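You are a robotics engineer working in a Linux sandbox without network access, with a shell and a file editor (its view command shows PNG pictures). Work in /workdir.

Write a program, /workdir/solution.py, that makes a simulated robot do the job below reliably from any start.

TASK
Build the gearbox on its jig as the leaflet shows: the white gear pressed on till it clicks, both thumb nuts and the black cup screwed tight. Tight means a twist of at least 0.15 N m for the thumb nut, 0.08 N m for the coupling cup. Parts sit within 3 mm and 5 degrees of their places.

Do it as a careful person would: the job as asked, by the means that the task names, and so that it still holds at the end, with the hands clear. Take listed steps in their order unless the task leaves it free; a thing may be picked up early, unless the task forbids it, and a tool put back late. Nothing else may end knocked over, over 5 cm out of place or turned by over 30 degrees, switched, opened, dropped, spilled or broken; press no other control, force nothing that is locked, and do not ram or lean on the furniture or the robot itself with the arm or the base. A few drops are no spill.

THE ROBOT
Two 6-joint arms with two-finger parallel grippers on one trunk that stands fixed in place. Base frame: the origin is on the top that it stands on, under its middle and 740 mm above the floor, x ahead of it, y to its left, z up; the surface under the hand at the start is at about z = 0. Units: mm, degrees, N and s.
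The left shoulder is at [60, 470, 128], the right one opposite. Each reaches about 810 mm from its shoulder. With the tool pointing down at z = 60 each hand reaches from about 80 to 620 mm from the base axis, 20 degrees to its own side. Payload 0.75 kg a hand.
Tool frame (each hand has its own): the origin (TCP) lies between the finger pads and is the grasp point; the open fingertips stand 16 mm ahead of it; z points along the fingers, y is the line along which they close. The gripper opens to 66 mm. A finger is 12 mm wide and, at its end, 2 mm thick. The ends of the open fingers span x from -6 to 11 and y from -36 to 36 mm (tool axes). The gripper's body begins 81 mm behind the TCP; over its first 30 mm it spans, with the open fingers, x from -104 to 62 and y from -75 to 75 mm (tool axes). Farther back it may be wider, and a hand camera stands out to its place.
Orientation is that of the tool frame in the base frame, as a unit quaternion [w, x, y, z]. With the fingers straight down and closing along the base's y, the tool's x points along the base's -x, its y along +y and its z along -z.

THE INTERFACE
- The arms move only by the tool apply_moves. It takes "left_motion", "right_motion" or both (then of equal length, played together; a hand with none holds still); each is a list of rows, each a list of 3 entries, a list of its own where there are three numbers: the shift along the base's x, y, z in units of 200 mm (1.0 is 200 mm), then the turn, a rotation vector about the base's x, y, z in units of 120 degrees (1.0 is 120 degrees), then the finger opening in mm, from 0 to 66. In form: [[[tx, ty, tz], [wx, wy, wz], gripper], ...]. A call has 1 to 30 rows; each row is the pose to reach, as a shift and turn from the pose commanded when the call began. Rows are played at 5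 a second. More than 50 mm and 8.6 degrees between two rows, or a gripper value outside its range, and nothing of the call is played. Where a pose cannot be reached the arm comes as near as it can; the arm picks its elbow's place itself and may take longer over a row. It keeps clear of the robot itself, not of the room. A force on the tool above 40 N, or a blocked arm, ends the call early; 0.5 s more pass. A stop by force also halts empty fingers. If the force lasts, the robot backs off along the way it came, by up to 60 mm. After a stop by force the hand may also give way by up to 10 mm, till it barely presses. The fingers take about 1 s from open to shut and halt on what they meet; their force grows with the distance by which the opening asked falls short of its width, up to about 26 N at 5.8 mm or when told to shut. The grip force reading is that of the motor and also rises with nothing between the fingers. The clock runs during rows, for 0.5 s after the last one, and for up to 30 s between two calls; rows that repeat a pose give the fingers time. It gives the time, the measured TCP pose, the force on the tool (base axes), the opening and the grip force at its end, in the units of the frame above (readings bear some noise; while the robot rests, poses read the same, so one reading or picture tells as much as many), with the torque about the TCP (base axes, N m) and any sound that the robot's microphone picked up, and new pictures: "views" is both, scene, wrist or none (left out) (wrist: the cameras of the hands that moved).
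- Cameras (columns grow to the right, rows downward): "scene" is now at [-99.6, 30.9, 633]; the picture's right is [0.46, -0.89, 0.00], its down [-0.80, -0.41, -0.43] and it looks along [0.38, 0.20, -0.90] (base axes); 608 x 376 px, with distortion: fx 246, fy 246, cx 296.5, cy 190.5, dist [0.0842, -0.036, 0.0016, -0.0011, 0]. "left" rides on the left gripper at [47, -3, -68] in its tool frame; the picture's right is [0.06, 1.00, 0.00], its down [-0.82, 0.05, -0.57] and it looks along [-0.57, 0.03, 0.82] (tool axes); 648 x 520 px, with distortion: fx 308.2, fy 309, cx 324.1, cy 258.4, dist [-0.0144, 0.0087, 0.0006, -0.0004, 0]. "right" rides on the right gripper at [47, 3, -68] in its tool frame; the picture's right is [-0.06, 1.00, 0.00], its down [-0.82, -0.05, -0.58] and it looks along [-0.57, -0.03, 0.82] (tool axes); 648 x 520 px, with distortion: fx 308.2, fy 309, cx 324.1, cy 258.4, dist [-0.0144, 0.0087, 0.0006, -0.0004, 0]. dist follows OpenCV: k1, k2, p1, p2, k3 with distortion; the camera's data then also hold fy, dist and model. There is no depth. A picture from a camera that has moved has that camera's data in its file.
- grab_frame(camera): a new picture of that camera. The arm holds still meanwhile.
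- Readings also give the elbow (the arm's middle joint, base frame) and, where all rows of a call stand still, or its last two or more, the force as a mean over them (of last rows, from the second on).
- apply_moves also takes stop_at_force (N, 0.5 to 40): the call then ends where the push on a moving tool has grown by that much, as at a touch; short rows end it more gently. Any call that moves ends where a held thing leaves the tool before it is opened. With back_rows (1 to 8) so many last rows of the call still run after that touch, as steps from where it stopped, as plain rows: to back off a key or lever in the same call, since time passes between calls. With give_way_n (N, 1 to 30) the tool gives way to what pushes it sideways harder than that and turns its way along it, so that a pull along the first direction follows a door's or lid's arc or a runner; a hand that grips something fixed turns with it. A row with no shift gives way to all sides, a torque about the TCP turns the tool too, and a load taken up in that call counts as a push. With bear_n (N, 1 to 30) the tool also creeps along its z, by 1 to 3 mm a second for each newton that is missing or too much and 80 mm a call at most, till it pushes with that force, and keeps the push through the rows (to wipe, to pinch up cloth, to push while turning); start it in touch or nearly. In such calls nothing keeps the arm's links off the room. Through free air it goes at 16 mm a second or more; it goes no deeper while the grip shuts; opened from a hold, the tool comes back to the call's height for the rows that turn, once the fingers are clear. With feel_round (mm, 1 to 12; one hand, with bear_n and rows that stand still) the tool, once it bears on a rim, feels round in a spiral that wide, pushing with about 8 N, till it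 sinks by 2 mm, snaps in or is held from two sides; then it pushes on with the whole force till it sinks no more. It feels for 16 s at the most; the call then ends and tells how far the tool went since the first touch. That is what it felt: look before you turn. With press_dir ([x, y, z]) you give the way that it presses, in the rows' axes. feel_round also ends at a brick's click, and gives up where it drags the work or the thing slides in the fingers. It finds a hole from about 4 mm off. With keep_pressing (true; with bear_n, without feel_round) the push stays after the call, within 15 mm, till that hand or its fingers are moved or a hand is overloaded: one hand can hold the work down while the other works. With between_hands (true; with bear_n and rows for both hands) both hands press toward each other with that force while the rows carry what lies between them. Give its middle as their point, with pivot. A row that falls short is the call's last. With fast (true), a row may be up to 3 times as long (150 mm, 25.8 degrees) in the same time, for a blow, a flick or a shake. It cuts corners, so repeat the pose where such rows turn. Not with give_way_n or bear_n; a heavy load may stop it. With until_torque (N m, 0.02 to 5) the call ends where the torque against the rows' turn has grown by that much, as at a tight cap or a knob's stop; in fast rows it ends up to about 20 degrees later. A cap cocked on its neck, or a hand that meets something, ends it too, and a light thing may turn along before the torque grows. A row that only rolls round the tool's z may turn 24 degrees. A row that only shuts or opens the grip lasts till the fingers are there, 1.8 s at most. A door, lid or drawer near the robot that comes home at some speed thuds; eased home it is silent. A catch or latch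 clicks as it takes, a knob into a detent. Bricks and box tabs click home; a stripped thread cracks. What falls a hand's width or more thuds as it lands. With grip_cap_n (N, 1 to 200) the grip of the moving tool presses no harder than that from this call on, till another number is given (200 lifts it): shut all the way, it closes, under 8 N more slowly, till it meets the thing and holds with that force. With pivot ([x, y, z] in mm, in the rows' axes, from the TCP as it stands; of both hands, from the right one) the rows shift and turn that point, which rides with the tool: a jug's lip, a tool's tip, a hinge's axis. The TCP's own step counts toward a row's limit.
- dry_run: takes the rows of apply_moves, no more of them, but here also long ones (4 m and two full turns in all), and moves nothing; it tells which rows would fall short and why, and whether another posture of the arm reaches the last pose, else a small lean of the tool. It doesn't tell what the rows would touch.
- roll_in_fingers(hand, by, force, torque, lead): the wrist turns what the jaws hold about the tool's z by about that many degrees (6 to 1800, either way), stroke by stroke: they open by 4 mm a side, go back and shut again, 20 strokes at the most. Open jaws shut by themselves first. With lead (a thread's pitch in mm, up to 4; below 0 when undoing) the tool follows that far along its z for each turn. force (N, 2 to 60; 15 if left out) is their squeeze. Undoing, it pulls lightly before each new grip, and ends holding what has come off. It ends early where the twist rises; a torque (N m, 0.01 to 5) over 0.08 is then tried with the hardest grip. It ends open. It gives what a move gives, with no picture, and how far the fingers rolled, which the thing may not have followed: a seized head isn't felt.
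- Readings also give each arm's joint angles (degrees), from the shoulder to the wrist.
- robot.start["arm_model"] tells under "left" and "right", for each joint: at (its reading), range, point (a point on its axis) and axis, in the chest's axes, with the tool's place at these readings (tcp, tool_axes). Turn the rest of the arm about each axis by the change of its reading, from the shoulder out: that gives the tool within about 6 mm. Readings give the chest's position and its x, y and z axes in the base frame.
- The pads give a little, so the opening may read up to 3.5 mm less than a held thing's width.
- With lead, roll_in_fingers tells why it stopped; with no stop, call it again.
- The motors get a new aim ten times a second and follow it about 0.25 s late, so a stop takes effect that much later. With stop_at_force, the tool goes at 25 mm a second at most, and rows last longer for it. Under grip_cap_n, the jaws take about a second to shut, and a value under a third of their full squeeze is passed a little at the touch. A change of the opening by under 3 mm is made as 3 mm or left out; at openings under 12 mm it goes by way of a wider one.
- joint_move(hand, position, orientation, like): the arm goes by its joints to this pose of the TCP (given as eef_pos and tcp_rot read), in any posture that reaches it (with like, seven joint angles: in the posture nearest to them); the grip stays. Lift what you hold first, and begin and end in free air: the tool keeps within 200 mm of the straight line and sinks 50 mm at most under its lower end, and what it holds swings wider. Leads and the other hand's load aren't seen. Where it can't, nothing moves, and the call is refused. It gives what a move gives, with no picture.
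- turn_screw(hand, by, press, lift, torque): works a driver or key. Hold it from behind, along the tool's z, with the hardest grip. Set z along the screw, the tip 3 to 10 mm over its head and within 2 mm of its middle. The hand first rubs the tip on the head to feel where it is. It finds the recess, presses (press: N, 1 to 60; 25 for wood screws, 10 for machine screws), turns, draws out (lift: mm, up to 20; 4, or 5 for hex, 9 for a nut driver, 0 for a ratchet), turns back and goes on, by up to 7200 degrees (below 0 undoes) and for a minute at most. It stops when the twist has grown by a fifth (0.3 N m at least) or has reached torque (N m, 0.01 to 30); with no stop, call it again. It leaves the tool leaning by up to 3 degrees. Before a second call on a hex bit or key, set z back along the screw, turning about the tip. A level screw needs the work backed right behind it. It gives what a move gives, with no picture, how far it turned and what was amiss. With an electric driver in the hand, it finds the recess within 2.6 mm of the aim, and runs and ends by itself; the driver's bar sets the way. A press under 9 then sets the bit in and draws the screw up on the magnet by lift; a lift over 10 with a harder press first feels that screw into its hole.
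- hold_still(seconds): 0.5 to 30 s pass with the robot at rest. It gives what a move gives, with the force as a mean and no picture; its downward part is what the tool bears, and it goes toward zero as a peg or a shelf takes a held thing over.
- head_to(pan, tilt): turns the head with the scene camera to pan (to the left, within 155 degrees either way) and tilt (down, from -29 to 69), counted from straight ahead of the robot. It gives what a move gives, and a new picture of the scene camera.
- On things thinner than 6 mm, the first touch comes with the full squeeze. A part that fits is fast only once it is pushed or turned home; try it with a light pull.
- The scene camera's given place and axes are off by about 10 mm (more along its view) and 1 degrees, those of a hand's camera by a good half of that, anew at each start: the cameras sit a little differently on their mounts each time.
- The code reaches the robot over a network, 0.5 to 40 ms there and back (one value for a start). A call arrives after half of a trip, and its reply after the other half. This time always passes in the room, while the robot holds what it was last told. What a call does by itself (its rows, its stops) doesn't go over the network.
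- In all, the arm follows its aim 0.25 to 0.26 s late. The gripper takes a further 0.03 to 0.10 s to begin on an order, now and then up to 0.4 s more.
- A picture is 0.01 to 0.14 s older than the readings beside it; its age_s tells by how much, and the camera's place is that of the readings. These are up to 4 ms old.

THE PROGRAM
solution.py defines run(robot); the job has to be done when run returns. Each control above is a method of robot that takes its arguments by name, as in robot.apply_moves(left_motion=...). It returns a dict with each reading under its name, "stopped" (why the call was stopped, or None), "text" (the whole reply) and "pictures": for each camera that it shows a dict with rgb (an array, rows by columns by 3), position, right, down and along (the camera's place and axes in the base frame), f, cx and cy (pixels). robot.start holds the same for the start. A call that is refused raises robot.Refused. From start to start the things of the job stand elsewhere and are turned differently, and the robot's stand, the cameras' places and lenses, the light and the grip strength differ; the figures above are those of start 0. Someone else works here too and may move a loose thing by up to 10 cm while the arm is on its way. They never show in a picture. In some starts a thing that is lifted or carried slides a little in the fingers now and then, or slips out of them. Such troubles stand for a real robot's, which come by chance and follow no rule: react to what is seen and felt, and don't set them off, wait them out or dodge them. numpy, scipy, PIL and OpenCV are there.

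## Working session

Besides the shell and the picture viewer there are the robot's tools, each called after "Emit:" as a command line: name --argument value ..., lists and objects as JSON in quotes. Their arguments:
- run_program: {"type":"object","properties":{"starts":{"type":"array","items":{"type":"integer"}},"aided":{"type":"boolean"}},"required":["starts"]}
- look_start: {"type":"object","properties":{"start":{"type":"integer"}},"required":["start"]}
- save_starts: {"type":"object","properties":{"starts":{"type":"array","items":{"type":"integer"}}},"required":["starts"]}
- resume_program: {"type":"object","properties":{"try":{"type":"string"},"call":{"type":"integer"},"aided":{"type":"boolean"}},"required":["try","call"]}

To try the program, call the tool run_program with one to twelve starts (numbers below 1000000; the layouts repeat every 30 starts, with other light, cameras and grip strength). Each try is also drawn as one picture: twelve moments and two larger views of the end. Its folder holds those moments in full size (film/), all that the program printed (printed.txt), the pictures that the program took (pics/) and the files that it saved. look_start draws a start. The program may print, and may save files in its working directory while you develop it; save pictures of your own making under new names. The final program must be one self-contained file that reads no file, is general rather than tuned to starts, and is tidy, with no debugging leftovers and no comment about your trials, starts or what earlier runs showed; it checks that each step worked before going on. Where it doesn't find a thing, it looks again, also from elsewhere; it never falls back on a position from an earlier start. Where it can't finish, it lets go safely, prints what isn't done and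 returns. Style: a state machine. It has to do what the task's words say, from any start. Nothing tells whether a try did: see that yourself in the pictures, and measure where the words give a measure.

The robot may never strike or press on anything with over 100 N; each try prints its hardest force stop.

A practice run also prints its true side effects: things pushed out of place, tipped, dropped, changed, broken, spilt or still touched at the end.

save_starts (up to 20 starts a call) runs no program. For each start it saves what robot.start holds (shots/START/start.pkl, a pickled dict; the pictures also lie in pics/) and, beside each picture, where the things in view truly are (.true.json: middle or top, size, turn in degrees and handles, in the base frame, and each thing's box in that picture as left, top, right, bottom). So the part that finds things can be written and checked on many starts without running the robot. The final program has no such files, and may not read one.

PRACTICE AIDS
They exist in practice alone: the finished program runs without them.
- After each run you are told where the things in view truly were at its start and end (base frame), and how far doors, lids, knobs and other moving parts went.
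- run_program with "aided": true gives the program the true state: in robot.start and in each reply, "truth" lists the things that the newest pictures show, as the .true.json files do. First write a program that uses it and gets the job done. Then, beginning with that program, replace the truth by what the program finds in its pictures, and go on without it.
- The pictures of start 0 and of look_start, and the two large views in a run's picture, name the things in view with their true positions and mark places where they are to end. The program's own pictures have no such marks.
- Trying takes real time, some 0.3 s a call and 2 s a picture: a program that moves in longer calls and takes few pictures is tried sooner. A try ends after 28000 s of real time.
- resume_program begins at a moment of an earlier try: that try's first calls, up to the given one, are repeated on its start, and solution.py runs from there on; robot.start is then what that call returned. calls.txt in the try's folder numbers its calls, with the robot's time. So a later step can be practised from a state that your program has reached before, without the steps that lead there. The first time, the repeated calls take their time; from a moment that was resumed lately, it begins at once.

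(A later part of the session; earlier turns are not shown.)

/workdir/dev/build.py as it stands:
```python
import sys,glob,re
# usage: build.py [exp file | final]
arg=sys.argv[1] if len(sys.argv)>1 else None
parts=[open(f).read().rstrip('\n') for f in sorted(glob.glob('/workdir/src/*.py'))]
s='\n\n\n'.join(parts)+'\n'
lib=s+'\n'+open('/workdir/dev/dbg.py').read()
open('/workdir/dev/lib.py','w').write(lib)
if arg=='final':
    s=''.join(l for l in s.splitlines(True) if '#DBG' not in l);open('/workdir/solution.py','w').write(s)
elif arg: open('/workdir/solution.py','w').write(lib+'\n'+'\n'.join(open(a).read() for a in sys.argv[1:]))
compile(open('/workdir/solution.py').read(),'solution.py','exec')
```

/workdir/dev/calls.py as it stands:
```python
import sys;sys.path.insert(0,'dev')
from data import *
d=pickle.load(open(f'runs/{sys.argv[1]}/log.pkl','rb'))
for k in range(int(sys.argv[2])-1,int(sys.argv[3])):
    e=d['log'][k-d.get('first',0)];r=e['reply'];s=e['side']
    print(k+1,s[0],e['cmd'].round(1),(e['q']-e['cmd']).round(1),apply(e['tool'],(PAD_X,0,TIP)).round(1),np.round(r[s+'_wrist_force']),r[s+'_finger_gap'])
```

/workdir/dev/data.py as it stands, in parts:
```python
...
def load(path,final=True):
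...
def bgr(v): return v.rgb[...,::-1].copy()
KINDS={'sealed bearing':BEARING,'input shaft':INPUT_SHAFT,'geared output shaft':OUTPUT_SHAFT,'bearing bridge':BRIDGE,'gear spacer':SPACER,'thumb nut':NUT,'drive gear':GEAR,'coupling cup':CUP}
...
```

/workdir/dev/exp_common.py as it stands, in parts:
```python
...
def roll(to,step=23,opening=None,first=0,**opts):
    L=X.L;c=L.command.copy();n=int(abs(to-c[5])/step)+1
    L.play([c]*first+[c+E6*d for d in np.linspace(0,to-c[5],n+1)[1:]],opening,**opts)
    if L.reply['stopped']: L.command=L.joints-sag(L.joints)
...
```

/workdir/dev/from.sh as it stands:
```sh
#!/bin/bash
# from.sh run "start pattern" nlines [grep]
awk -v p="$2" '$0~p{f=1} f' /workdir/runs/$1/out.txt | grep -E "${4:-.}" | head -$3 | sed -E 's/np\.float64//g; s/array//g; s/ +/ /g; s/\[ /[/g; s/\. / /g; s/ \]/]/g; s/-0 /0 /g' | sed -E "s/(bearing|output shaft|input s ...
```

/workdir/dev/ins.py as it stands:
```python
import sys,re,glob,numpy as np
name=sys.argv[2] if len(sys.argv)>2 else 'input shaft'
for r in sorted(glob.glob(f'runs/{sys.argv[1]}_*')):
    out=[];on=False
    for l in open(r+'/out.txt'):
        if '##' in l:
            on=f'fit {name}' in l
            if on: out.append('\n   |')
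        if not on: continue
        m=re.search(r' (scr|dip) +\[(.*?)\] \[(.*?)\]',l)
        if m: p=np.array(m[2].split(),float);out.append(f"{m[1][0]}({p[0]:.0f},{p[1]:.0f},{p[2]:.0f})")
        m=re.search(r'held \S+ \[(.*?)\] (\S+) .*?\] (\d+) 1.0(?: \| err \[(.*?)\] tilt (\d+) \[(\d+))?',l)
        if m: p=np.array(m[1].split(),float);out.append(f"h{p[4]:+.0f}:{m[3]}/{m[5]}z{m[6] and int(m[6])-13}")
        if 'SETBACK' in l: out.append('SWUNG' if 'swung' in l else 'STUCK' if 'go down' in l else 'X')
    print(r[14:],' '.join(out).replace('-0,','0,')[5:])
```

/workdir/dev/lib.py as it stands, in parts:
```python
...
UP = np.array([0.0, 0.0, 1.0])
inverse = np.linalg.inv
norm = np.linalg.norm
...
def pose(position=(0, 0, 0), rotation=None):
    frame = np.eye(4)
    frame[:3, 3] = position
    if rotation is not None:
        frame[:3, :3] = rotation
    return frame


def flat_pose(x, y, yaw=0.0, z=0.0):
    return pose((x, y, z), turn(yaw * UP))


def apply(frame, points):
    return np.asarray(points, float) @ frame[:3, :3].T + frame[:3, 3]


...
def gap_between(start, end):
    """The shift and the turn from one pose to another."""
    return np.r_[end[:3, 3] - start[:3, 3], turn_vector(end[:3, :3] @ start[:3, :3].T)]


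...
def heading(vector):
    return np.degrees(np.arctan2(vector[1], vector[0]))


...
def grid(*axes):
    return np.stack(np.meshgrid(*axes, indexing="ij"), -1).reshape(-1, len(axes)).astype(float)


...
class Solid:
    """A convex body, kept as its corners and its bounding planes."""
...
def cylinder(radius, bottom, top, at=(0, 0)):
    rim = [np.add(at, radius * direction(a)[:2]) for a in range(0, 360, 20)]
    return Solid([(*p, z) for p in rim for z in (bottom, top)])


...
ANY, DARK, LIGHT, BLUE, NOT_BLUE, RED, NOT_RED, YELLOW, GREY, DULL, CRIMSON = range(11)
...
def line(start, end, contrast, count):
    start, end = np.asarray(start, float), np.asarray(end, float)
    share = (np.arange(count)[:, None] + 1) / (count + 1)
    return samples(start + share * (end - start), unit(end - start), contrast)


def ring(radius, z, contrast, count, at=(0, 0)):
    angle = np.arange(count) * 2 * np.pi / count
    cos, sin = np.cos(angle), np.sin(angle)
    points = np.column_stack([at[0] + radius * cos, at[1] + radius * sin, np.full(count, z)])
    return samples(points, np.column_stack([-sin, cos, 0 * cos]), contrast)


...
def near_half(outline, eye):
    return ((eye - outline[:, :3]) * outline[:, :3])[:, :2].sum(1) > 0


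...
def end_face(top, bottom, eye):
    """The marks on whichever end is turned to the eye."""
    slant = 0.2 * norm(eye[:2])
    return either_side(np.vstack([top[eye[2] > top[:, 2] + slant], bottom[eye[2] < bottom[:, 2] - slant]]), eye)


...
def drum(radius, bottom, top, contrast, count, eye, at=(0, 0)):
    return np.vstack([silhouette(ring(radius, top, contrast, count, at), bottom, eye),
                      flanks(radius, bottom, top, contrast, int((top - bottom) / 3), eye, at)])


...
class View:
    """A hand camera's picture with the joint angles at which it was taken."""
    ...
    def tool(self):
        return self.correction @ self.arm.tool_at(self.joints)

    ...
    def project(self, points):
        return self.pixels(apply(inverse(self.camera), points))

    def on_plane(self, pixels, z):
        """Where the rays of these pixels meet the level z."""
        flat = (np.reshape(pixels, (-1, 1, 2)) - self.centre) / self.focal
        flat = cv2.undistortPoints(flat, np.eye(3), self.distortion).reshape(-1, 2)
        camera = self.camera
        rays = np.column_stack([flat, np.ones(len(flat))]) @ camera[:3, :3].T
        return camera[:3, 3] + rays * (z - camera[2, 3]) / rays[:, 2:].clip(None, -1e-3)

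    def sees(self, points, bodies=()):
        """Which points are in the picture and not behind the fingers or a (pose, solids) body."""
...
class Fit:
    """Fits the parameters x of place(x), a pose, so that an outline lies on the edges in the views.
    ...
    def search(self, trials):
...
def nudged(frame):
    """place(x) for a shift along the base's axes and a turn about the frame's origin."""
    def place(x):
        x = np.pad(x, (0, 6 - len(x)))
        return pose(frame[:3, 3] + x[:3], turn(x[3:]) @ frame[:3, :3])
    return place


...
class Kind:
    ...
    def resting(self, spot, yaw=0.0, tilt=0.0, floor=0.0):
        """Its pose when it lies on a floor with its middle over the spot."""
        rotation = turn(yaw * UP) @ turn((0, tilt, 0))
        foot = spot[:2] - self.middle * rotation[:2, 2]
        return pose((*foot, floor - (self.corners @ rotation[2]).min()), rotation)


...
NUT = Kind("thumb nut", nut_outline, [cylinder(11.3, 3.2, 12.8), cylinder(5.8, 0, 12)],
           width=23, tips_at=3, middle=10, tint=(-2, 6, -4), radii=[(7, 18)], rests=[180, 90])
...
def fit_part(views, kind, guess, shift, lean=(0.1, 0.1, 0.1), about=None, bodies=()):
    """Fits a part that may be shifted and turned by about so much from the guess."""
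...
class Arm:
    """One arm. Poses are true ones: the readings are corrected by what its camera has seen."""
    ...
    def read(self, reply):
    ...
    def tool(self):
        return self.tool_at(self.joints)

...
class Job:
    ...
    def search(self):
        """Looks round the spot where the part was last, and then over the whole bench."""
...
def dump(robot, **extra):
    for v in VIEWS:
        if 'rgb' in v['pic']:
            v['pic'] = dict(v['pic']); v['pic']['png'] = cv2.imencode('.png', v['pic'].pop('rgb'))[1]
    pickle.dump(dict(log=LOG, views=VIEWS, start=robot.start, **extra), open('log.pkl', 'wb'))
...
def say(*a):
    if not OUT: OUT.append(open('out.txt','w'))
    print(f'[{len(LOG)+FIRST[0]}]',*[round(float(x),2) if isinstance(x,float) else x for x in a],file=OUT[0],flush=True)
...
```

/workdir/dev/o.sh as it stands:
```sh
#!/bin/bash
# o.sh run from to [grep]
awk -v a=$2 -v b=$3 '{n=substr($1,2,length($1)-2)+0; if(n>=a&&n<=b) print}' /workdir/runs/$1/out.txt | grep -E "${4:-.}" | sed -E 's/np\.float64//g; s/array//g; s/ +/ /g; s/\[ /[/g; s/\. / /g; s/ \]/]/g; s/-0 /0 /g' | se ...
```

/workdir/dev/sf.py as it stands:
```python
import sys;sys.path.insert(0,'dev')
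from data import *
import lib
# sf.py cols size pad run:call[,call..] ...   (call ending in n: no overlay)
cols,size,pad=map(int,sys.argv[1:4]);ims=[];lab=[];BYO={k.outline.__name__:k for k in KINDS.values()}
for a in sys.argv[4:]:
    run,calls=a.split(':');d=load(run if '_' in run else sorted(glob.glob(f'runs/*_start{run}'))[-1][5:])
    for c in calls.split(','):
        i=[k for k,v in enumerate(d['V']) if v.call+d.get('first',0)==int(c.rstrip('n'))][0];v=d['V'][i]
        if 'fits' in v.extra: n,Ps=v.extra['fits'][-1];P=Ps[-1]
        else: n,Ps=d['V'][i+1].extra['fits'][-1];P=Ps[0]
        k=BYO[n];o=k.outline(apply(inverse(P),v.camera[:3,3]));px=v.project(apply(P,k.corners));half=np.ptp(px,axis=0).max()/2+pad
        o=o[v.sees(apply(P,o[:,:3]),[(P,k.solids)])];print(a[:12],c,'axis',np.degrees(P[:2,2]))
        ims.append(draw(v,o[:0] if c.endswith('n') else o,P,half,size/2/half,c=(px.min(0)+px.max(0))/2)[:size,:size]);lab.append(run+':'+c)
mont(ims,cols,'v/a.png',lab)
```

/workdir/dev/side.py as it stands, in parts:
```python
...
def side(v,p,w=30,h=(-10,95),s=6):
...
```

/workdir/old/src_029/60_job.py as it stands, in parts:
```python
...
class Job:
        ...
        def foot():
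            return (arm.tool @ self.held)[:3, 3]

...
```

```bash
cd /workdir && cat > dev/tq.py <<'E'
import sys,re,glob,numpy as np
for r in sorted(glob.glob(f'runs/{sys.argv[1]}_*')):
    if len(sys.argv)>2 and r.split('start')[1] not in sys.argv[2:]: continue
    out='';near=False
    for l in open(r+'/out.txt'):
        m=re.search(r'## screw (...)',l)
        if m: out+=f'\n  {m[1]} h{h}';near=False
        m=re.search(r' check \[(.*?)\]',l)
        if m: h=round(float(m[1].split()[2]),1)
        m=re.search(r' (proof|tight) (True|False)?(.*)',l)
        if m: out+=f" {m[1][0].upper() if m[2]=='True' else m[1][0]}("+' '.join(x.split(':')[1] for x in m[3].split())+')';near=True
        m=re.search(r'stroke (\S+) (\S+) \S+ \[(.*?)\] (\S+) \[.*?\] (\w+)',l)
        if m and (near or m[5]=='True'): p=np.array(m[3].split(),float);out+=f" {float(m[1]):.0f}{'*'*(m[5]=='True')}h{float(m[2]):.1f}o{np.hypot(*p[:2]):.0f}m{float(m[4])*100:.0f}"
        if 'SETBACK' in l and out and near: out+=' LEFT' if 'held thing' in l else ' BLOCK' if 'blocked' in l else ' FORCE' if 'force' in l else ''
        if 'advance' in l: near=False
    print(r[14:],out[2:])
E
python dev/tq.py 033 9 19 20 18 22 27; python dev/calls.py 033_start20 298 320 | cut -c1-150 | tail -16
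```

```text
18  fir h6.3 p(3 2 6 0) 238h0.7o1m-3 p(-1 2 0 3) 228*h0.0o2m-10 t(29 39) P(20 34 40)
  sec h5.7 p(11 8 11 -3) 238h0.1o1m7 p(-1 5 12 8) 238h-0.6o0m29 P(11 9 27 29) P(14 11 15 27 36)
  bla h5.7 p(10 7 6 11) 239h0.7o1m4 p(4 6 -2 8) LEFT
  bla h0.3 P(4 10 25 28) P(6 11 20 28)
19  fir h5.9 p(-3 6 13 7) 242h0.3o1m8 p(9 8 11 14) 240h-0.4o2m26 p(24 24 33 25) LEFT
  fir h-0.5 P(12 31 35) P(5 26 32)
  sec h5.5 p(10 8 7 9) 241h0.7o1m3 p(-0 7 11 9) 241h0.0o1m9 p(6 7 5 12) 239h-0.7o2m34 p(17 12 12 19) LEFT
  sec h-0.6 p(23 25 17 16) 117*h-0.9o20m-7 t(12 8 6 9 6 4 13 14) BLOCK
  sec h0.5 p(19 23 23 17) 241h-0.2o8m27 P(27 35) p(26 22 21 8 15 13 9 19) LEFT
  sec h-0.2 p(25 22 19 19) LEFT
  sec h-0.4 P(33 29) P(30 27)
  bla h5.5 p(3 -1 -2 0) 240h0.5o3m7 p(-1 -1 -1 4) 47*h0.3o1m-10 t(33 26) P(8 6 6 15 24 27)
20  fir h6.0 p(7 2 3 2) 238h0.4o1m11 p(6 3 5 5) 239h-0.3o0m2 p(7 12 7 7) 237h-0.9o2m31 p(5 11 16 27) LEFT
  fir h0.3 p(18 5 15 25) 126*h-0.1o19m2 t(1 8 5 14 8 10 13 14) BLOCK
  fir h0.1 p(17 13 8 18) 70*h-0.1o7m-6 t(29 13 15 17 30 34) P(24 14 8 11 27 26)
  sec h6.3 p(-1 6 8 7) 239h0.7o1m11 p(8 8 5 8) 159*h0.3o1m-12 t(29 40) P(27 25)
  bla h5.6 p(8 4 8 5) 243h0.7o1m18 p(19 15 14 9) 240h-0.2o3m2 P(25 25) P(27 32)
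22  fir h6.5 p(8 -4 -3 8) 204*h0.2o1m-20 t(35 32) P(19 18 28 29)
  sec h5.8 p(12 8 9 5) 241h0.2o1m2 p(1 -2 0 6) 194*h-0.3o1m-18 t(28 37) P(36 38)
  bla h5.7 p(-4 3 2 -4) 241h0.7o1m7 p(-1 1 9 7) 41*h0.5o4m-0 t(26 21) P(41 35)
27  fir h6.3 p(2 -2 -0 1) 239h0.7o0m2 p(-1 0 4 3) 193*h0.1o1m-21 t(20 33 29) P(24 32 40)
  sec h5.8 p(7 7 7 11) 239h0.2o0m7 p(-2 14 6 6) 206*h-0.4o0m-18 t(34 43) P(13 21 32 37)
  bla h5.7 p(9 4 0 5) 240h0.7o1m-3 p(6 8 10 12) 161*h0.1o0m-3 t(23 28) P(28 26)
9  fir h6.4 p(-0 1 4 -3) 241h0.8o1m6 p(14 2 10 5) 222*h0.2o1m-3 t(30 32) p(23 31 25 13 13 11 18 23) LEFT
  fir h-0.2 P(25 28) p(21 23 18 17 11 10 12 29) LEFT
  fir h-0.1 p(25 21 23 20) 120*h-0.5o20m-6 t(10 9 2 5 9 8 10 9) BLOCK
  fir h0.1 p(27 23 27 23) LEFT
  fir h1.1 P(30 32) P(25 30)
  sec h6.3 p(-3 2 4 4) 243h0.7o0m6 p(1 6 1 -4) 177*h0.2o1m-6 t(33 25) P(10 16 19 28 27)
  bla h5.5 p(4 7 -1 6) 242h0.5o3m2 p(5 3 7 3) 41*h0.3o2m-11 t(34 29) P(11 26 37)
305 l [ -40.5    8.   109.7    0.9   62.5 -146.7] [-0.   0.4  0.8 -0.2  0.  -1.7] [337.5 230.5  56.1] [ 0. -2.  0.] 22.4
306 l [-41.9   9.3 106.9   0.3  60.7  21.6] [0.  0.5 0.8 0.  0.  0. ] [346.2 212.9  60.8] [ 1. -0.  1.] 0.0
307 l [-41.9   9.3 106.9   0.3  60.7  21.6] [0.  0.5 0.8 0.  0.  0. ] [346.2 212.9  60.8] [ 4. -4.  1.] 8.2
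308 l [-41.9   6.4 103.4   0.3  66.3  21.5] [ 0.   1.2  1.3 -0.1 -0.1  0.3] [344.9 213.9  88.4] [ 0. -1. -8.] 8.2
309 l [-40.6   3.7 102.8   0.9  73.   22.9] [-0.1  1.2  1.2 -0.1 -0.2 -0.1] [337.  234.  109.5] [ 1. -2. -7.] 65.6
310 l [-40.6   3.7 102.8   0.9  73.   22.9] [-0.   1.1  1.2 -0.1 -0.2 -0.1] [337.4 234.4 110.4] [ 2. -2. -5.] 65.6
311 l [-46.7 -11.2 120.4  12.1  53.2 -36.2] [ 0.4  0.9  0.2 -0.8  0.5  0.8] [322.5 239.3 125.6] [ 6. -8.  1.] 65.6
312 l [-46.7 -11.2 120.4  12.1  53.2 -36.2] [ 0.4  0.9  0.2 -0.8  0.5  0.8] [322.4 239.3 125.6] [ 7. -7.  1.] 65.6
313 l [ -40.4    6.9  108.3    0.5   65.5 -159. ] [-0.  -0.5  0.9 -0.  -0.4  0.2] [338.2 230.3  74.1] [ 0. -1.  5.] 34.7
314 l [ -40.4    7.2  108.8    0.5   64.8 -159. ] [ 0.  -0.5  0.9 -0.  -0.6  0.3] [338.3 230.6  70.3] [ 0. -1.  5.] 34.7
315 l [ -40.6    6.7  108.4    0.7   65.1 -158.8] [ 0.2  0.5  0.9  0.  -0.4 -0. ] [339.4 231.   69. ] [-0.  0. -0.] 34.7
316 l [ -40.6    7.8  109.6    0.7   62.7 -158.8] [ 0.1  0.4  0.8 -0.1 -0.1  0.3] [338.3 230.3  57.3] [ 2. -3.  1.] 34.7
317 l [ -40.5    7.8  109.7    0.7   62.6 -158.6] [-0.   0.4  0.8 -0.1 -0.   0. ] [337.9 230.   57.3] [ 2. -1.  0.] 22.8
318 l [ -40.5    7.8  109.6    0.7   62.6 -155.6] [-0.   0.4  0.8 -0.1 -0.  -1. ] [337.9 230.1  57.3] [ 2. -1.  0.] 22.8
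319 l [ -40.5    7.8  109.6    0.7   62.6 -152.5] [-0.1  0.4  0.8 -0.  -0.  -0.7] [337.9 230.1  57.3] [-1. -1.  1.] 22.4
320 l [ -40.4    7.8  109.6    0.7   62.6 -149.5] [-0.1  0.4  0.8 -0.  -0.1 -1. ] [337.9 230.3  57.3] [ 3. -2.  0.] 22.4
```

```bash
cd /workdir && export OMP_NUM_THREADS=1 && dev/o.sh 033_start29 290 1400 "close|held|down|check \[|SETB|## screw" | cut -c1-130 | head -24; python dev/sf.py 4 300 14 29:249n,268,288n,265n 2>&1 | tail -1
```

```text
[296] SETBACK stopped in row 3 left hand: the force on the tool passed its limit at 45 N the readings are from after the stop; the
[309] close [[0.7 2.2 3.8 -0.1 0.1 -0] 0.56] [186 282 10.] 0 1.0 | err [-0.1 1.4 3.3] tilt 180 [0.0 13.0] 
[316] held 22.4 [-0.4 0.2 2.9 0.1 1.1] 0.64 [186 281 27.] 1 1.0 | err [0 0.9 0.4] tilt 180 [20.0 33.0] 
[319] held 22.4 [0.2 0.1 3.5 -0.8 8.3] 0.73 [338 225 77.] 8 1.0 | err [-0.6 -0.2 -3] tilt 179 [73.0 86.0] 
[322] held 22.4 [-0.3 -0.1 0.5 0.6 0] 0.77 [336 225 81.] 1 1.0 | err [-0.3 -1.1 -3.1] tilt 171 [75.0 93.0] 
[331] check [-0.21 -0.4 -4.17] 1.63 0.74 [336 225 56.] 2 1.0 | err [-0.3 0 -4.8] tilt 180 [54.0 67.0] 
[331] ## screw first thumb nut 735.9
[483] check [-0.12 -1.06 -1.96] 2.99 0.66 [336 225 58.] 3 1.0 | err [0 -0.2 -2.6] tilt 180 [54.0 67.0] 
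[483] ## screw first thumb nut 1017.6
[635] check [0.11 -1.5 -1.53] 6.25 0.58 [336 225 59.] 6 1.0 | err [-0.2 -0.3 -2.2] tilt 180 [54.0 67.0] 
[635] ## screw first thumb nut 1295.5
[788] check [-0.31 -0.7 -2.2] 2.81 0.6 [336 225 58.] 3 1.0 | err [-0.2 0.1 -2.8] tilt 180 [54.0 67.0] 
[788] ## screw first thumb nut 1576.6
[940] check [0.04 -1.43 -1.95] 4.14 0.62 [337 225 58.] 4 1.0 | err [0 -0.4 -2.6] tilt 180 [54.0 67.0] 
[940] ## screw first thumb nut 1856.7
[1091] check [0.19 -1.22 -2.03] 3.63 0.68 [337 225 58.] 4 1.0 | err [0.1 -0.3 -2.6] tilt 180 [54.0 67.0] 
[1091] ## screw first thumb nut 2134.5
[1245] check [-0.39 0.13 -3.02] 7.77 0.72 [337 225 57.] 8 1.0 | err [0 -0.1 -3.7] tilt 180 [54.0 67.0] 
[1245] ## screw first thumb nut 2418.0
IndexError: list index out of range
```

View /workdir/v/a.png

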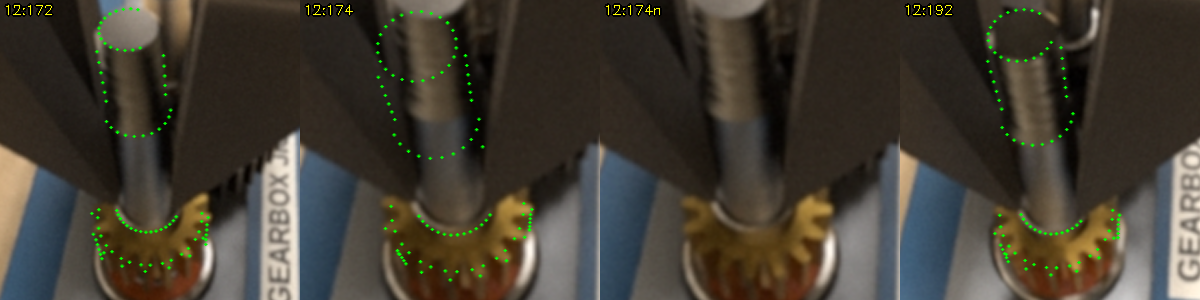

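```bash
cd /workdir && export OMP_NUM_THREADS=1 && python dev/sf.py 5 240 14 29:249n,268n,309n,316n,331n 2>&1 | tail -1
```

```text
29:249n,268n 331n axis [-0.63 -1.48]
```

View /workdir/v/a.png

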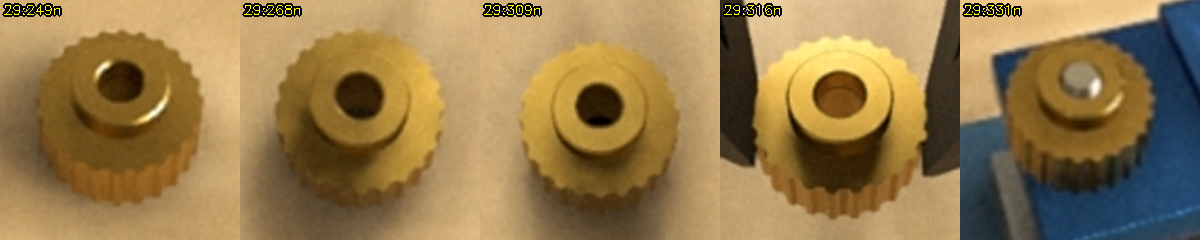

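```bash
cd /workdir && export OMP_NUM_THREADS=1 && cat > dev/t14.py <<'E'
import sys;sys.path.insert(0,'dev')
from data import *
import re
S=[]
for r in sorted(glob.glob('runs/033_*')):
    d=load(r[5:]);calls=[int(m.group(1)) for m in re.finditer(r'\[(\d+)\]\s+close',open(r+'/out.txt').read())]
    for v in d['V']:
        if v.call in calls and 'fits' in v.extra and v.extra['fits'][-1][0]=='nut_outline':
            P=v.extra['fits'][-1][1][-1];t=min((t for t in v.truth if t['name']=='thumb nut'),key=lambda t:norm(apply(d['W'],t['centre'])-P[:3,3]))
            S.append((r[14:],v,apply(P,UP*6.5),t['tilt'],t['foot_top_z'][0]))
pickle.dump([(a,{k:x for k,x in v.extra.items() if k!='truth'},c,t,z) for a,v,c,t,z in S],open('dev/nuts.pkl','wb'))
for zb,rn in((3,6),(4,6),(5,6),(4,6.4),(5,6.4)):
    def o(eye):
        neck = np.vstack([ring(3.15, 0, ANY, 16), ring(rn, 0, ANY, 24)])
        return np.vstack([drum(11.8, zb, 13, YELLOW, 48, eye), end_face(ring(3.15, 13, ANY, 24), neck, eye)])
    NUT.outline=o;U=[];F=[]
    for r,v,c,tilt,z in S:
        if z>1 or 3<tilt<177: continue
        f=[fit_part([v],NUT,NUT.resting(c,0,t),(8,8,4),(.5,.5,.1)) for t in(0,180)]
        (F if tilt>90 else U).append([f[0].support,f[1].support,f[0].x[2],f[1].x[2]])
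    U=np.array(U);print(zb,rn,'upright',len(U),np.median(U,0),'min margin',(U[:,0]-U[:,1]).min().round(2),'flipped',np.round(F,2).tolist(),flush=True)
E
python dev/t14.py
```

```text
3 6 upright 24 [0.9  0.54 0.33 3.3 ] min margin 0.16 flipped [[0.69, 0.69, -4.97, -1.47], [0.69, 0.61, -4.76, -1.03], [0.73, 0.61, -4.33, -0.25], [0.68, 0.59, -3.29, 0.81]]
4 6 upright 24 [0.92 0.55 1.08 4.6 ] min margin 0.13 flipped [[0.79, 0.78, -4.08, 0.41], [0.77, 0.71, -4.2, 0.52], [0.77, 0.67, -3.76, 1.33], [0.69, 0.68, -2.86, 1.51]]
5 6 upright 24 [0.94 0.51 1.3  4.54] min margin 0.16 flipped [[0.79, 0.64, -2.94, 0.67], [0.76, 0.75, -3.54, 1.74], [0.76, 0.73, -3.23, 2.41], [0.68, 0.76, -2.45, 2.78]]
4 6.4 upright 24 [0.92 0.54 1.08 4.51] min margin 0.13 flipped [[0.79, 0.84, -4.08, 0.36], [0.77, 0.77, -4.2, 1.14], [0.77, 0.78, -3.76, 1.59], [0.69, 0.87, -2.86, 2.11]]
5 6.4 upright 24 [0.94 0.51 1.3  4.82] min margin 0.15 flipped [[0.79, 0.72, -2.94, 0.9], [0.76, 0.86, -3.54, 2.38], [0.76, 0.84, -3.23, 2.81], [0.68, 0.89, -2.45, 3.25]]
```

```bash
cd /workdir && export OMP_NUM_THREADS=1 && cat > dev/t15.py <<'E'
import sys;sys.path.insert(0,'dev')
from data import *
def mk(v):
    arm=Arm.__new__(Arm);arm.side=v['side'];arm.base,arm.offsets,arm.mount=v['cal'];arm.gap=v['gap']
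    p=dict(v['pic']);p['rgb']=cv2.imdecode(p['png'],1);return View(arm,p,v['q'],v['gap'])
S=[(a,mk(v),c,t,z) for a,v,c,t,z in pickle.load(open('dev/nuts.pkl','rb'))]
for rb,rn,n,base in((3.15,6.45,48,0),(3.3,6.45,48,0),(3.3,6.55,48,0),(3.3,6.45,48,1)):
    def o(eye):
        neck = np.vstack([ring(rb, 0, ANY, 24), ring(rn, 0, ANY, n)])
        if base: b=ring(rn,4,ANY,24);neck=np.vstack([neck,b[near_half(b,eye)]])
        return np.vstack([drum(11.8, 4, 13, YELLOW, 48, eye), end_face(ring(3.15, 13, ANY, 24), neck, eye)])
    NUT.outline=o;NUT.solids=[cylinder(11.3, 4.2, 12.8), cylinder(6.1, 0, 12)];U=[];F=[]
    for r,v,c,tilt,z in S:
        if z>1 or 3<tilt<177: continue
        f=[fit_part([v],NUT,NUT.resting(c,0,t),(8,8,4),(.5,.5,.1)) for t in(0,180)]
        (F if tilt>90 else U).append([f[0].support,f[1].support,f[0].evidence,f[1].evidence])
    U=np.array(U);print(rb,rn,n,base,'upright',np.median(U,0),'min margin',(U[:,0]-U[:,1]).min().round(2),np.sort(U[:,2]-U[:,3])[:3],'flipped',np.round(F,2).tolist(),flush=True)
E
python dev/t15.py
```

```text
3.15 6.45 48 0 upright [ 0.92  0.4  40.8   0.6 ] min margin 0.19 [12.2 27.2 30.2] flipped [[0.79, 0.79, 30.8, 48.6], [0.77, 0.71, 28.8, 39.6], [0.77, 0.75, 28.8, 44.6], [0.69, 0.86, 22.8, 57.6]]
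3.3 6.45 48 0 upright [ 0.92  0.42 40.8   3.1 ] min margin 0.18 [10.2 28.2 30.2] flipped [[0.79, 0.81, 30.8, 51.6], [0.77, 0.81, 28.8, 51.6], [0.77, 0.83, 28.8, 53.6], [0.69, 0.91, 22.8, 64.6]]
3.3 6.55 48 0 upright [ 0.92  0.42 40.8   3.1 ] min margin 0.17 [ 9.2 28.2 30.2] flipped [[0.79, 0.83, 30.8, 53.6], [0.77, 0.81, 28.8, 51.6], [0.77, 0.83, 28.8, 54.6], [0.69, 0.92, 22.8, 65.6]]
3.3 6.45 48 1 upright [ 0.92  0.39 40.8  -0.9 ] min margin 0.21 [14.2 31.8 34.2] flipped [[0.79, 0.82, 30.8, 57.2], [0.77, 0.78, 28.8, 52.2], [0.77, 0.8, 28.8, 55.2], [0.69, 0.88, 22.8, 65.2]]
```

```bash
cd /workdir && export OMP_NUM_THREADS=1 && python dev/ins.py 033 "upper input bearing" | grep -A7 "^11" | cut -c1-200; dev/from.sh 033_start11 "pick upper input" 5; dev/from.sh 033_start11 "pick spacer" 22
```

```text
11  h-0:0/1z82 d(1,0,37) s(-1,1,33) s(1,0,24) d(0,0,19) s(1,-1,16) s(-1,0,10) d(1,0,4) s(0,1,4) s(0,0,4) s(0,1,4) s(0,0,4) STUCK 
   | h-0:0/1z81 d(1,0,36) s(1,0,32) s(-1,0,26) d(1,0,20) s(0,1,16) s(0,-1,11) d(0,-1,5) s(0,1,4) s(0,0,4) s(-1,0,4) s(1,0,4) STUCK 
   | h+0:0/1z81 d(1,0,35) s(1,0,31) d(1,0,20) s(-1,1,14) d(-1,1,4) s(0,1,4) s(0,1,4) s(0,1,4) s(0,1,4) STUCK 
   | h-0:0/1z81 d(0,0,36) s(-1,0,32) s(0,-1,24) d(0,0,19) s(1,0,15) s(0,1,9) d(-1,0,5) s(0,1,5) s(0,1,5) s(0,1,5) s(0,1,5) STUCK 
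   | h+0:0/1z81 d(0,1,37) s(0,1,36) s(-1,0,27) d(0,0,19) s(1,0,15) s(-2,1,9) d(0,0,4) s(0,1,4) s(0,0,4) s(0,0,5) s(0,0,5) STUCK 
   | h-0:0/0z82 d(0,0,35) s(0,0,32) s(-1,1,26) d(0,0,21) s(1,0,17) s(-1,1,7) d(1,0,5) s(0,0,3) s(0,0,2)
12 
16  h-0:0/0z83 d(0,0,38) s(0,1,34) s(0,-1,26) d(0,0,20) s(-1,0,16) s(0,1,9) d(0,0,5) s(0,1,3) s(0,1,3) s(0,1,3) s(0,1,3)
[442] ## pick upper input bearing 916.2
[442] plan left [0 506 -110 165 -3 -10 0.] 41.5 [571 471 4.] 0 0.76 | err [3.6 -1.1 -0.1] tilt 0 [0.0 8.0] 
[445] close [[-1.1 0.2 2.8 0  0.1 0] 1.0] [570 471 7.] 0 1.0 | err [2.6 -1 2.8] tilt 0 [0.0 8.0] 
[454] grasp [-0.06 -0.76 -1.03]
[457] held 25.0 [0.4 0 -0.5 0 -0.1] 1.0 [569 470 24.] 1 1.0 | err [2 -0.8 3] tilt 0 [17.0 25.0] 
[646] ## pick spacer 1443.9
[646] plan left [-63 473 -110 -60 0 0 0.] 31.5 [275 53 4.] 0 0.86 | err [-0.2 -0.5 -0.2] tilt 0 [0.0 8.0] 
[648] close [[0. 0. 0. 0. 0. 0.] 0.0] [275 53 4.] 0 1.0 | err [-0.2 -0.5 -0.2] tilt 0 [0.0 8.0] 
[648] ## search spacer 1449.5
[657] have [427 278 4.] 0 1.0 | err [0.3 1.1 -0.8] tilt 0 [0.0 9.0] 
[657] have [183 40 14.] 0 0.78 | err [-1.4 0.7 -0.3] tilt 0 [0.0 28.0] 
[698] have [-15 -77 76.] 46 0.69 | err [-290.4 -129.7 71.9] tilt 0 [0.0 8.0] 
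[698] have [427 277 4.] 0 0.92 | err [0.2 0.6 -0.8] tilt 0 [0.0 9.0] 
[698] have [184 39 14.] 0 0.8 | err [-0.4 -0.3 -0.3] tilt 0 [0.0 28.0] 
[698] ## pick spacer 1559.2
[699] plan right [102 404 -44 177 -3 -45 0.] 31.5 [-15 -77 76.] 46 0.69 | err [-290.4 -129.7 71.9] tilt 0 [0.0 8.0] 
[700] !! ["right hand out of reach approached as far as the arm can: row 19 row 19: the arm would meet the robot's body; short by 5.0 mm and 1.0 degre
[700] SETBACK row 1 steps farther than a row can; nothing moved
[700] ## recover spacer 1597.8
[702] ## search spacer 1600.3
[711] have [427 277 4.] 0 0.92 | err [0.2 0.6 -0.8] tilt 0 [0.0 9.0] 
[711] have [184 39 14.] 0 0.8 | err [-0.4 -0.3 -0.3] tilt 0 [0.0 28.0] 
[751] have [427 277 4.] 0 0.97 | err [0.3 0.4 -0.7] tilt 0 [0.0 9.0] 
[751] have [183 38 14.] 0 0.79 | err [-1.1 -0.6 -0.2] tilt 0 [0.0 28.0] 
[751] ## pick spacer 1705.5
[751] ## search spacer 1705.5
[792] have [426 278 4.] 0 0.94 | err [0.1 1.6 -0.8] tilt 0 [0.0 9.0] 
```

```bash
cd /workdir && export OMP_NUM_THREADS=1 && cat > dev/pic.py <<'E'
import sys;sys.path.insert(0,'dev')
from data import *
d=load(sys.argv[1]);V={v.call+d.get('first',0):v for v in d['V']};ims=[]
for c in map(int,sys.argv[3:]):
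    c=min(V,key=lambda k:abs(k-c));print(c,V[c].tag,V[c].gap,V[c].tool[:3,3].round());ims.append(cv2.resize(bgr(V[c]),None,fx=float(sys.argv[2]),fy=float(sys.argv[2]),interpolation=cv2.INTER_AREA))
cv2.imwrite('v/a.png',np.hstack(ims))
E
python dev/pic.py 033_start11 0.7 648 652; grep "^\[648\]" runs/033_start11/out.txt | cut -c1-220
```

```text
648 pick spacer 65.9 [289.  47.  79.]
651 search spacer 65.9 [293.  41. 198.]
[648]  close [(array([0., 0., 0., 0., 0., 0.]), np.float64(0.0))] spacer [275.  53.   4.] 0 1.0 | err [-0.2 -0.5 -0.2] tilt 0 [0.0, 8.0] 
[648] ## search spacer 1449.5
```

View /workdir/v/a.png

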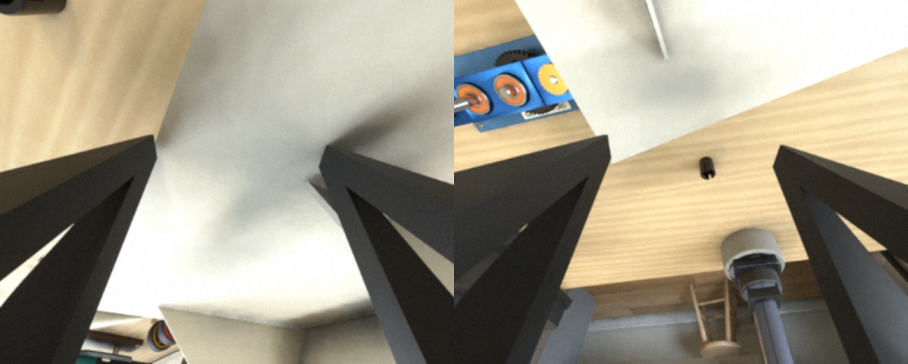

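View /workdir/runs/033_start11/film.png

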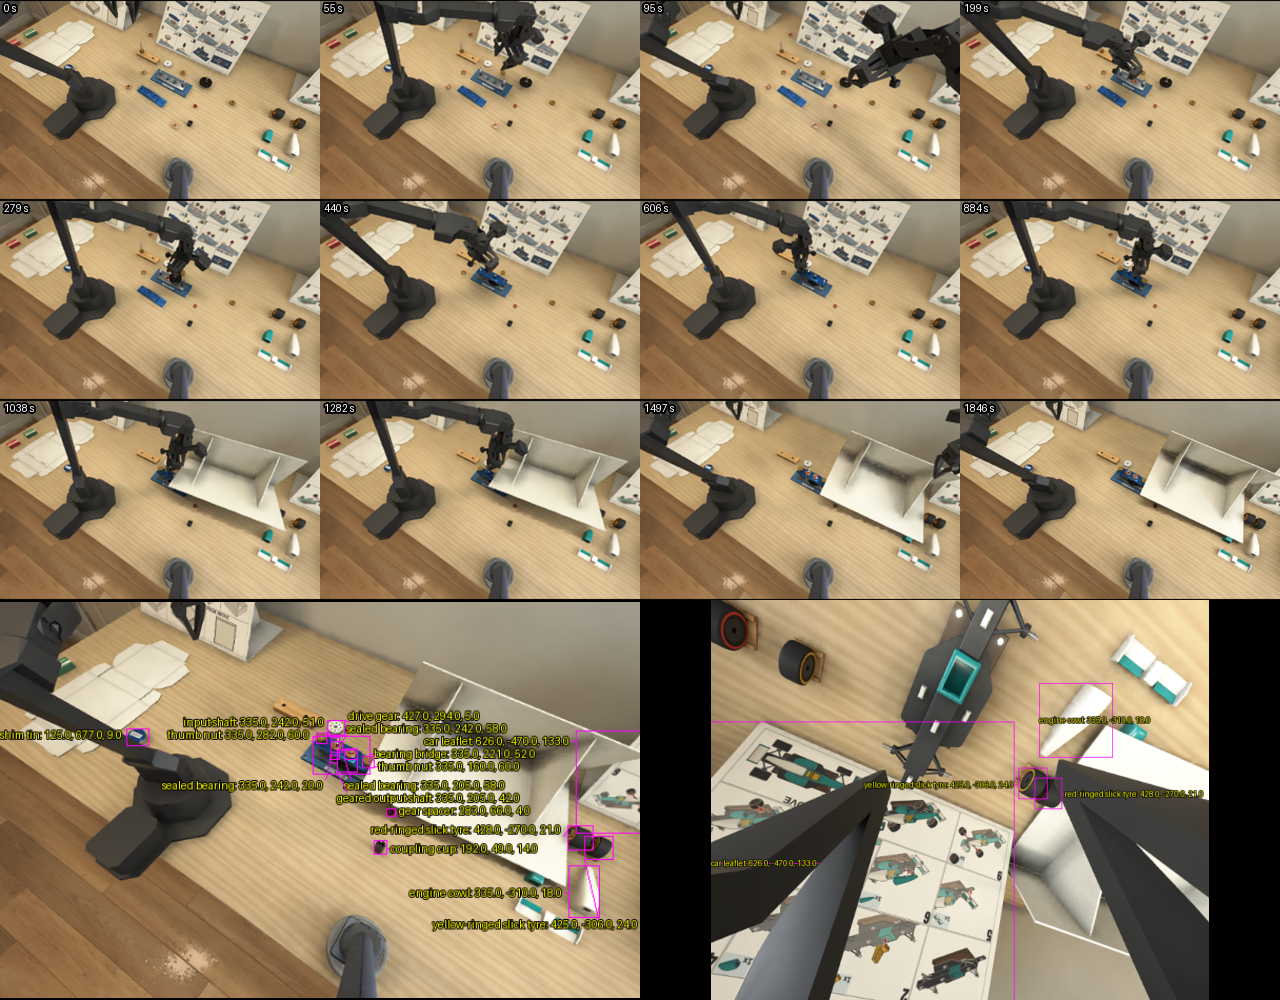

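```bash
cd /workdir && export OMP_NUM_THREADS=1 && cat > dev/moved.py <<'E'
import pickle,sys,glob,numpy as np
own='sealed bearing,input shaft,geared output shaft,bearing bridge,gear spacer,thumb nut,drive gear,coupling cup'.split(',')
for r in sorted(glob.glob(f'runs/{sys.argv[1]}*')):
    d=pickle.load(open(r+'/log.pkl','rb'));last={}
    for v in d['views']:
        names=[t['name'] for t in v['truth'] or []]
        for t in v['truth'] or []:
            n=t['name']
            if n in own or names.count(n)>1: continue
            if n in last and np.linalg.norm(np.subtract(t['centre'],last[n][0]))>4: print(r[5:],n,'calls',last[n][1],v['call'],v['tag'],last[n][0],t['centre'],t['tilt'])
            last[n]=(t['centre'],v['call'])
E
python dev/moved.py 03 | sed 's/\.0//g' | cut -c1-170 | head -20
```

```text
Traceback (most recent call last):
  File "/workdir/dev/moved.py", line 4, in <module>
    d=pickle.load(open(r+'/log.pkl','rb'));last={}
                  ~~~~^^^^^^^^^^^^^^^^^^^
FileNotFoundError: [Errno 2] No such file or directory: 'runs/030_start14/log.pkl'
```

```bash
cd /workdir && export OMP_NUM_THREADS=1 && (python dev/moved.py 029; python dev/moved.py 032; python dev/moved.py 033) | sed 's/\.0//g' | cut -c1-170 | head -20; python - <<'E'
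import pickle,glob,numpy as np,json
seen={}
for r in sorted(glob.glob('runs/029_*')+glob.glob('runs/03[23]_*')):
    d=pickle.load(open(r+'/log.pkl','rb'));s=int(r.split('start')[1])
    if s in seen: continue
    y0=[t for t in d['start']['truth'] if t['name']=='input shaft'][0]['centre']
    T={}
    for v in d['views'][:40]:
        for t in v['truth'] or []: T.setdefault(t['name'],t)
    seen[s]=T;t=T.get('gearbox leaflet')
    far=sorted({(int(t['centre'][0]),int(t['centre'][1]-y0[1]+445)) for v in d['views'][:30] for t in v['truth'] or [] if t['centre'][0]-y0[0]>75 and t['centre'][2]<30 and -250<t['centre'][1]<700 and 'box' not in t['name']})
    print(s,t and (int(t['centre'][0]-y0[0]+410),int(t['centre'][1]-y0[1]+445),int(t['yaw'])),far,end='; ')
print()
for n,t in seen[11].items():
    if t['foot_top_z'][1]>60: print(n,t)
E
```

```text
029_start8 gearbox leaflet calls 131 134 fit output shaft [609, 222, 133] [574, 69, 133] 0
029_start8 gearbox leaflet calls 177 179 pick bridge [574, 69, 133] [599, 51, 133] 0
033_start11 gearbox leaflet calls 442 445 pick upper input bearing [619, 220, 133] [623, 224, 133] 0
033_start11 gearbox leaflet calls 457 463 fit upper input bearing [623, 224, 133] [410, 1, 74] 99
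033_start11 gearbox leaflet calls 573 607 pick upper input bearing [410, 1, 74] [415, -4, 72] 100
033_start11 gearbox leaflet calls 646 648 pick spacer [418, -3, 71] [424, -49, 58] 118
033_start11 red-ringed slick tyre calls 331 651 search spacer [425, -230, 24] [428, -270, 21] 88
033_start27 gearbox leaflet calls 450 453 pick upper input bearing [619, 220, 133] [629, 228, 133] 0
033_start27 gearbox leaflet calls 462 466 fit upper input bearing [629, 228, 133] [494, -46, 162] 30
033_start27 gearbox leaflet calls 466 490 check upper input bearing [494, -46, 162] [562, -7, 133] 0
0 (610, 262, -91) []; 10 (559, 239, -95) []; 13 (620, 237, -90) []; 14 (619, 220, -90) []; 2 (619, 220, -90) [(488, 108)]; 21 (619, 205, -89) []; 23 (611, 251, -92) []; 24 (591, 260, -91) []; 5 (616, 288, -91) []; 7 (602, 191, -94) []; 8 (609, 222, -88) []; 9 (619, 220, -90) []; 1 (607, 185, -91) []; 11 (619, 220, -90) [(562, 493)]; 12 (619, 220, -90) [(495, 284)]; 15 (619, 220, -90) [(521, -45)]; 16 (594, 192, -86) [(499, -88)]; 17 (619, 175, -91) []; 18 (612, 193, -89) []; 28 (616, 217, -90) []; 3 (589, 251, -92) [(520, -96)]; 4 (619, 220, -90) [(487, 361)]; 6 (619, 220, -90) []; 19 (619, 220, -90) [(490, 107)]; 20 (594, 311, -87) []; 22 (611, 252, -92) []; 25 (619, 220, -90) []; 26 (610, 248, -92) [(491, -92)]; 27 (619, 220, -90) [(571, 503)]; 29 (619, 220, -90) []; 
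input shaft {'name': 'input shaft', 'centre': [410.0, 445.0, 43.0], 'size': [19.0, 19.0, 76.0], 'yaw': -90.0, 'tilt': 0, 'foot_top_z': [5.0, 81.0]}
car leaflet {'name': 'car leaflet', 'centre': [626.0, -470.0, 133.0], 'size': [420.0, 193.0, 265.0], 'yaw': -90.0, 'tilt': 0, 'foot_top_z': [0.0, 265.0]}
gearbox leaflet {'name': 'gearbox leaflet', 'centre': [619.0, 220.0, 133.0], 'size': [420.0, 193.0, 265.0], 'yaw': -90.0, 'tilt': 0, 'foot_top_z': [0.0, 265.0]}Traceback (most recent call last):
  File "<stdin>", line 15, in <module>
KeyError: 'foot_top_z'
```

```bash
cd /workdir && export OMP_NUM_THREADS=1 && python - <<'E'
import sys;sys.path.insert(0,'dev')
from data import *
d=load('033_start16');T={}
for v in d['V']:
    for t in v.truth or []: T.setdefault(t['name'],t)
print([(n,[int(x) for x in t['centre']],[int(x) for x in t.get('size',[])]) for n,t in T.items() if n not in KINDS and 'spares' not in n])
t=T['gearbox leaflet'];L=d['W']@flat_pose(*t['centre'][:2],t['yaw']+90)@pose((-96.5,0,0))
c=np.array([(0,210,0),(0,-210,0),(134,-210,265),(134,210,265)]);o=np.vstack([line(a,b,0,30) for a,b in zip(c,np.roll(c,-1,0))])
ims=[]
for v in [v for v in d['V'] if v.tag.startswith('survey') and v.arm.side=='left']:
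    s=v.sees(apply(L,o[:,:3]));print(s.reshape(4,-1).sum(1),end=' ')
    if s.sum()>28:
        im=bgr(v)
        for p in v.project(apply(L,o[s,:3])): cv2.circle(im,tuple(np.int32(p)),2,(0,200,0),-1)
        ims.append(cv2.resize(im,None,fx=.5,fy=.5,interpolation=cv2.INTER_AREA))
cv2.imwrite('v/a.png',np.hstack(ims[:4]))
E
```

```text
[('engine cowl', [335, -310, 18], [29, 101, 35]), ('yellow-ringed slick tyre', [425, -306, 24], [42, 42, 20]), ('car leaflet', [626, -470, 133], [420, 193, 265]), ('front aerofoil', [239, -265, 8], [105, 29, 15]), ('gearbox leaflet', [594, 192, 133], [420, 193, 265]), ('red-ringed slick tyre', [425, -230, 24], [42, 42, 26]), ('left side pod', [321, -225, 12], [26, 57, 23]), ('shim tin', [125, 677, 9], [41, 41, 18])]
[ 3  0  0 18] [17  0  0  4] [23  5  0 27] [29 27  0  0] [16  0  0  0] [0 0 0 0] [0 0 0 0] [30 16  0 13] [30 22  0 18] [0 0 0 0] [15  4  0  0] [12  1  0  0] [11  1  0  0] [26  8  0  5] [19  0  0  2] [19  0  0 14] 
```

View /workdir/v/a.png

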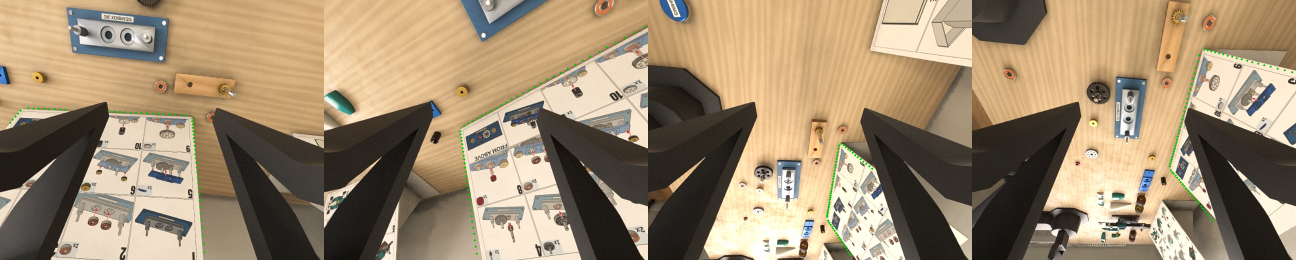

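```bash
cd /workdir && export OMP_NUM_THREADS=1 && cat >> src/30_jig.py <<'E'


# ---------------------------------------------------------------- the leaflets
# They lean back along the far side of the bench. A leaflet's frame lies in the middle of its foot.

def leaflet_solid(y=(-210, 210)):
    return Solid(np.vstack([grid((0, 195), y, [0]), grid((134, 195), y, [265])]))


def leaflet_outline(eye):
    corners = [(67, 210, 133), (0, 210, 0), (0, -210, 0), (67, -210, 133)]
    return np.vstack([line(a, b, GREY, count)
                      for a, b, count in zip(corners, corners[1:], (15, 30, 15))])


def find_leaflets(views, jig):
    """The leaflet behind the jig as it is seen, and the room for the others on either side."""
    trials = grid(np.arange(-20, 21, 2.5), np.arange(-25, 26, 2.5), [0], [0], [0], np.arange(-7, 8))
    views = [view for view in views if view.arm.side == "left" and view.tool[2, 3] > 235]
    fit = max((Fit(views, leaflet_outline, nudged(jig @ flat_pose(x, y)),
                   (40, 40, 1, 0.1, 0.1, 8), (6, 4, 3), trials)
               for x in (130, 175) for y in range(-100, 101, 50)), key=lambda fit: fit.evidence)
    others = jig @ flat_pose(160, 0), [leaflet_solid((-999, -440)), leaflet_solid((400, 999))]
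    say(" leaflet", (inverse(jig) @ fit.pose)[:3, 3], heading((inverse(jig) @ fit.pose)[:3, 0]), fit.support)  #DBG
    if fit.support < 0.45:
        return [(jig @ flat_pose(150, 0), [leaflet_solid((-250, 250))]), others]
    return [(fit.pose, [leaflet_solid()]), others]
E
python dev/build.py; cat > dev/t16.py <<'E'
import sys;sys.path.insert(0,'dev')
from data import *
import lib
for r in sys.argv[1:]:
    d=pickle.load(open(f'runs/{r}/log.pkl','rb'));d['views']=[v for v in d['views'] if v['tag'].startswith('survey')];pickle.dump(d,open(f'/tmp/{r}.pkl','wb'));d=load(f'/tmp/{r}.pkl');V=d['V']
    t=[t for v in V for t in v.truth if t['name']=='gearbox leaflet'][0];L=d['W']@flat_pose(*t['centre'][:2],t['yaw']+90)@pose((-96.5,0,0))
    out=[];lib.say=lambda *a:out.append(a[-1]);t0=time.time()
    P=find_leaflets(V,d['jig'])[0][0];print(r[9:],gap_between(L,P)[[0,1,5]].round(1),round(out[0],2),int(time.time()-t0),end=' | ',flush=True)
    if r=='033_start16': print('third',apply(inverse(d['jig']),V[7].on_plane([(448,100)],0)))
E
python dev/t16.py 029_start{0,10,13,14,21,23,24,5,7,8} & python dev/t16.py 033_start{11,12,16,18,19,20,22,25,26,27} > /tmp/o2; wait; cat /tmp/o2
```

```text
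0 [1.6 0.  0.3] 0.64 1 | 10 [1.4 0.5 0.4] 0.75 1 | 13 [0.8 0.4 0.4] 0.7 2 | 14 [-37.5   0.7   0. ] 0.32 2 | 21 [ 1.8  0.6 -0.2] 0.78 2 | 23 [1.1 1.  0.3] 0.81 1 | 24 [ 2.3 -1.   0.3] 0.65 1 | 5 [ 2.5 -0.7  0.2] 0.77 1 | 7 [ 2.2  0.8 -0.4] 0.75 1 | 8 [ 2.3  0.2 -0. ] 0.69 1 | 11 [ 1.9  0.5 -0.3] 0.6 1 | 12 [ 1.4  0.2 -0.1] 0.76 1 | 16 [ 2.9  1.  -0.2] 0.58 2 | third [[170.59 425.37   0.  ]]
18 [ 1.1 -1.   0.3] 0.47 2 | 19 [-37.5   0.6   0. ] 0.41 1 | 20 [ 1.6 -0.2  0.5] 0.81 1 | 22 [ 2.4 -1.3  0.5] 0.7 1 | 25 [ 0.4 -0.7  0.2] 0.52 1 | 26 [-28.5 -31.4   2. ] 0.36 1 | 27 [-37.5   0.6   0. ] 0.42 1 | 
```

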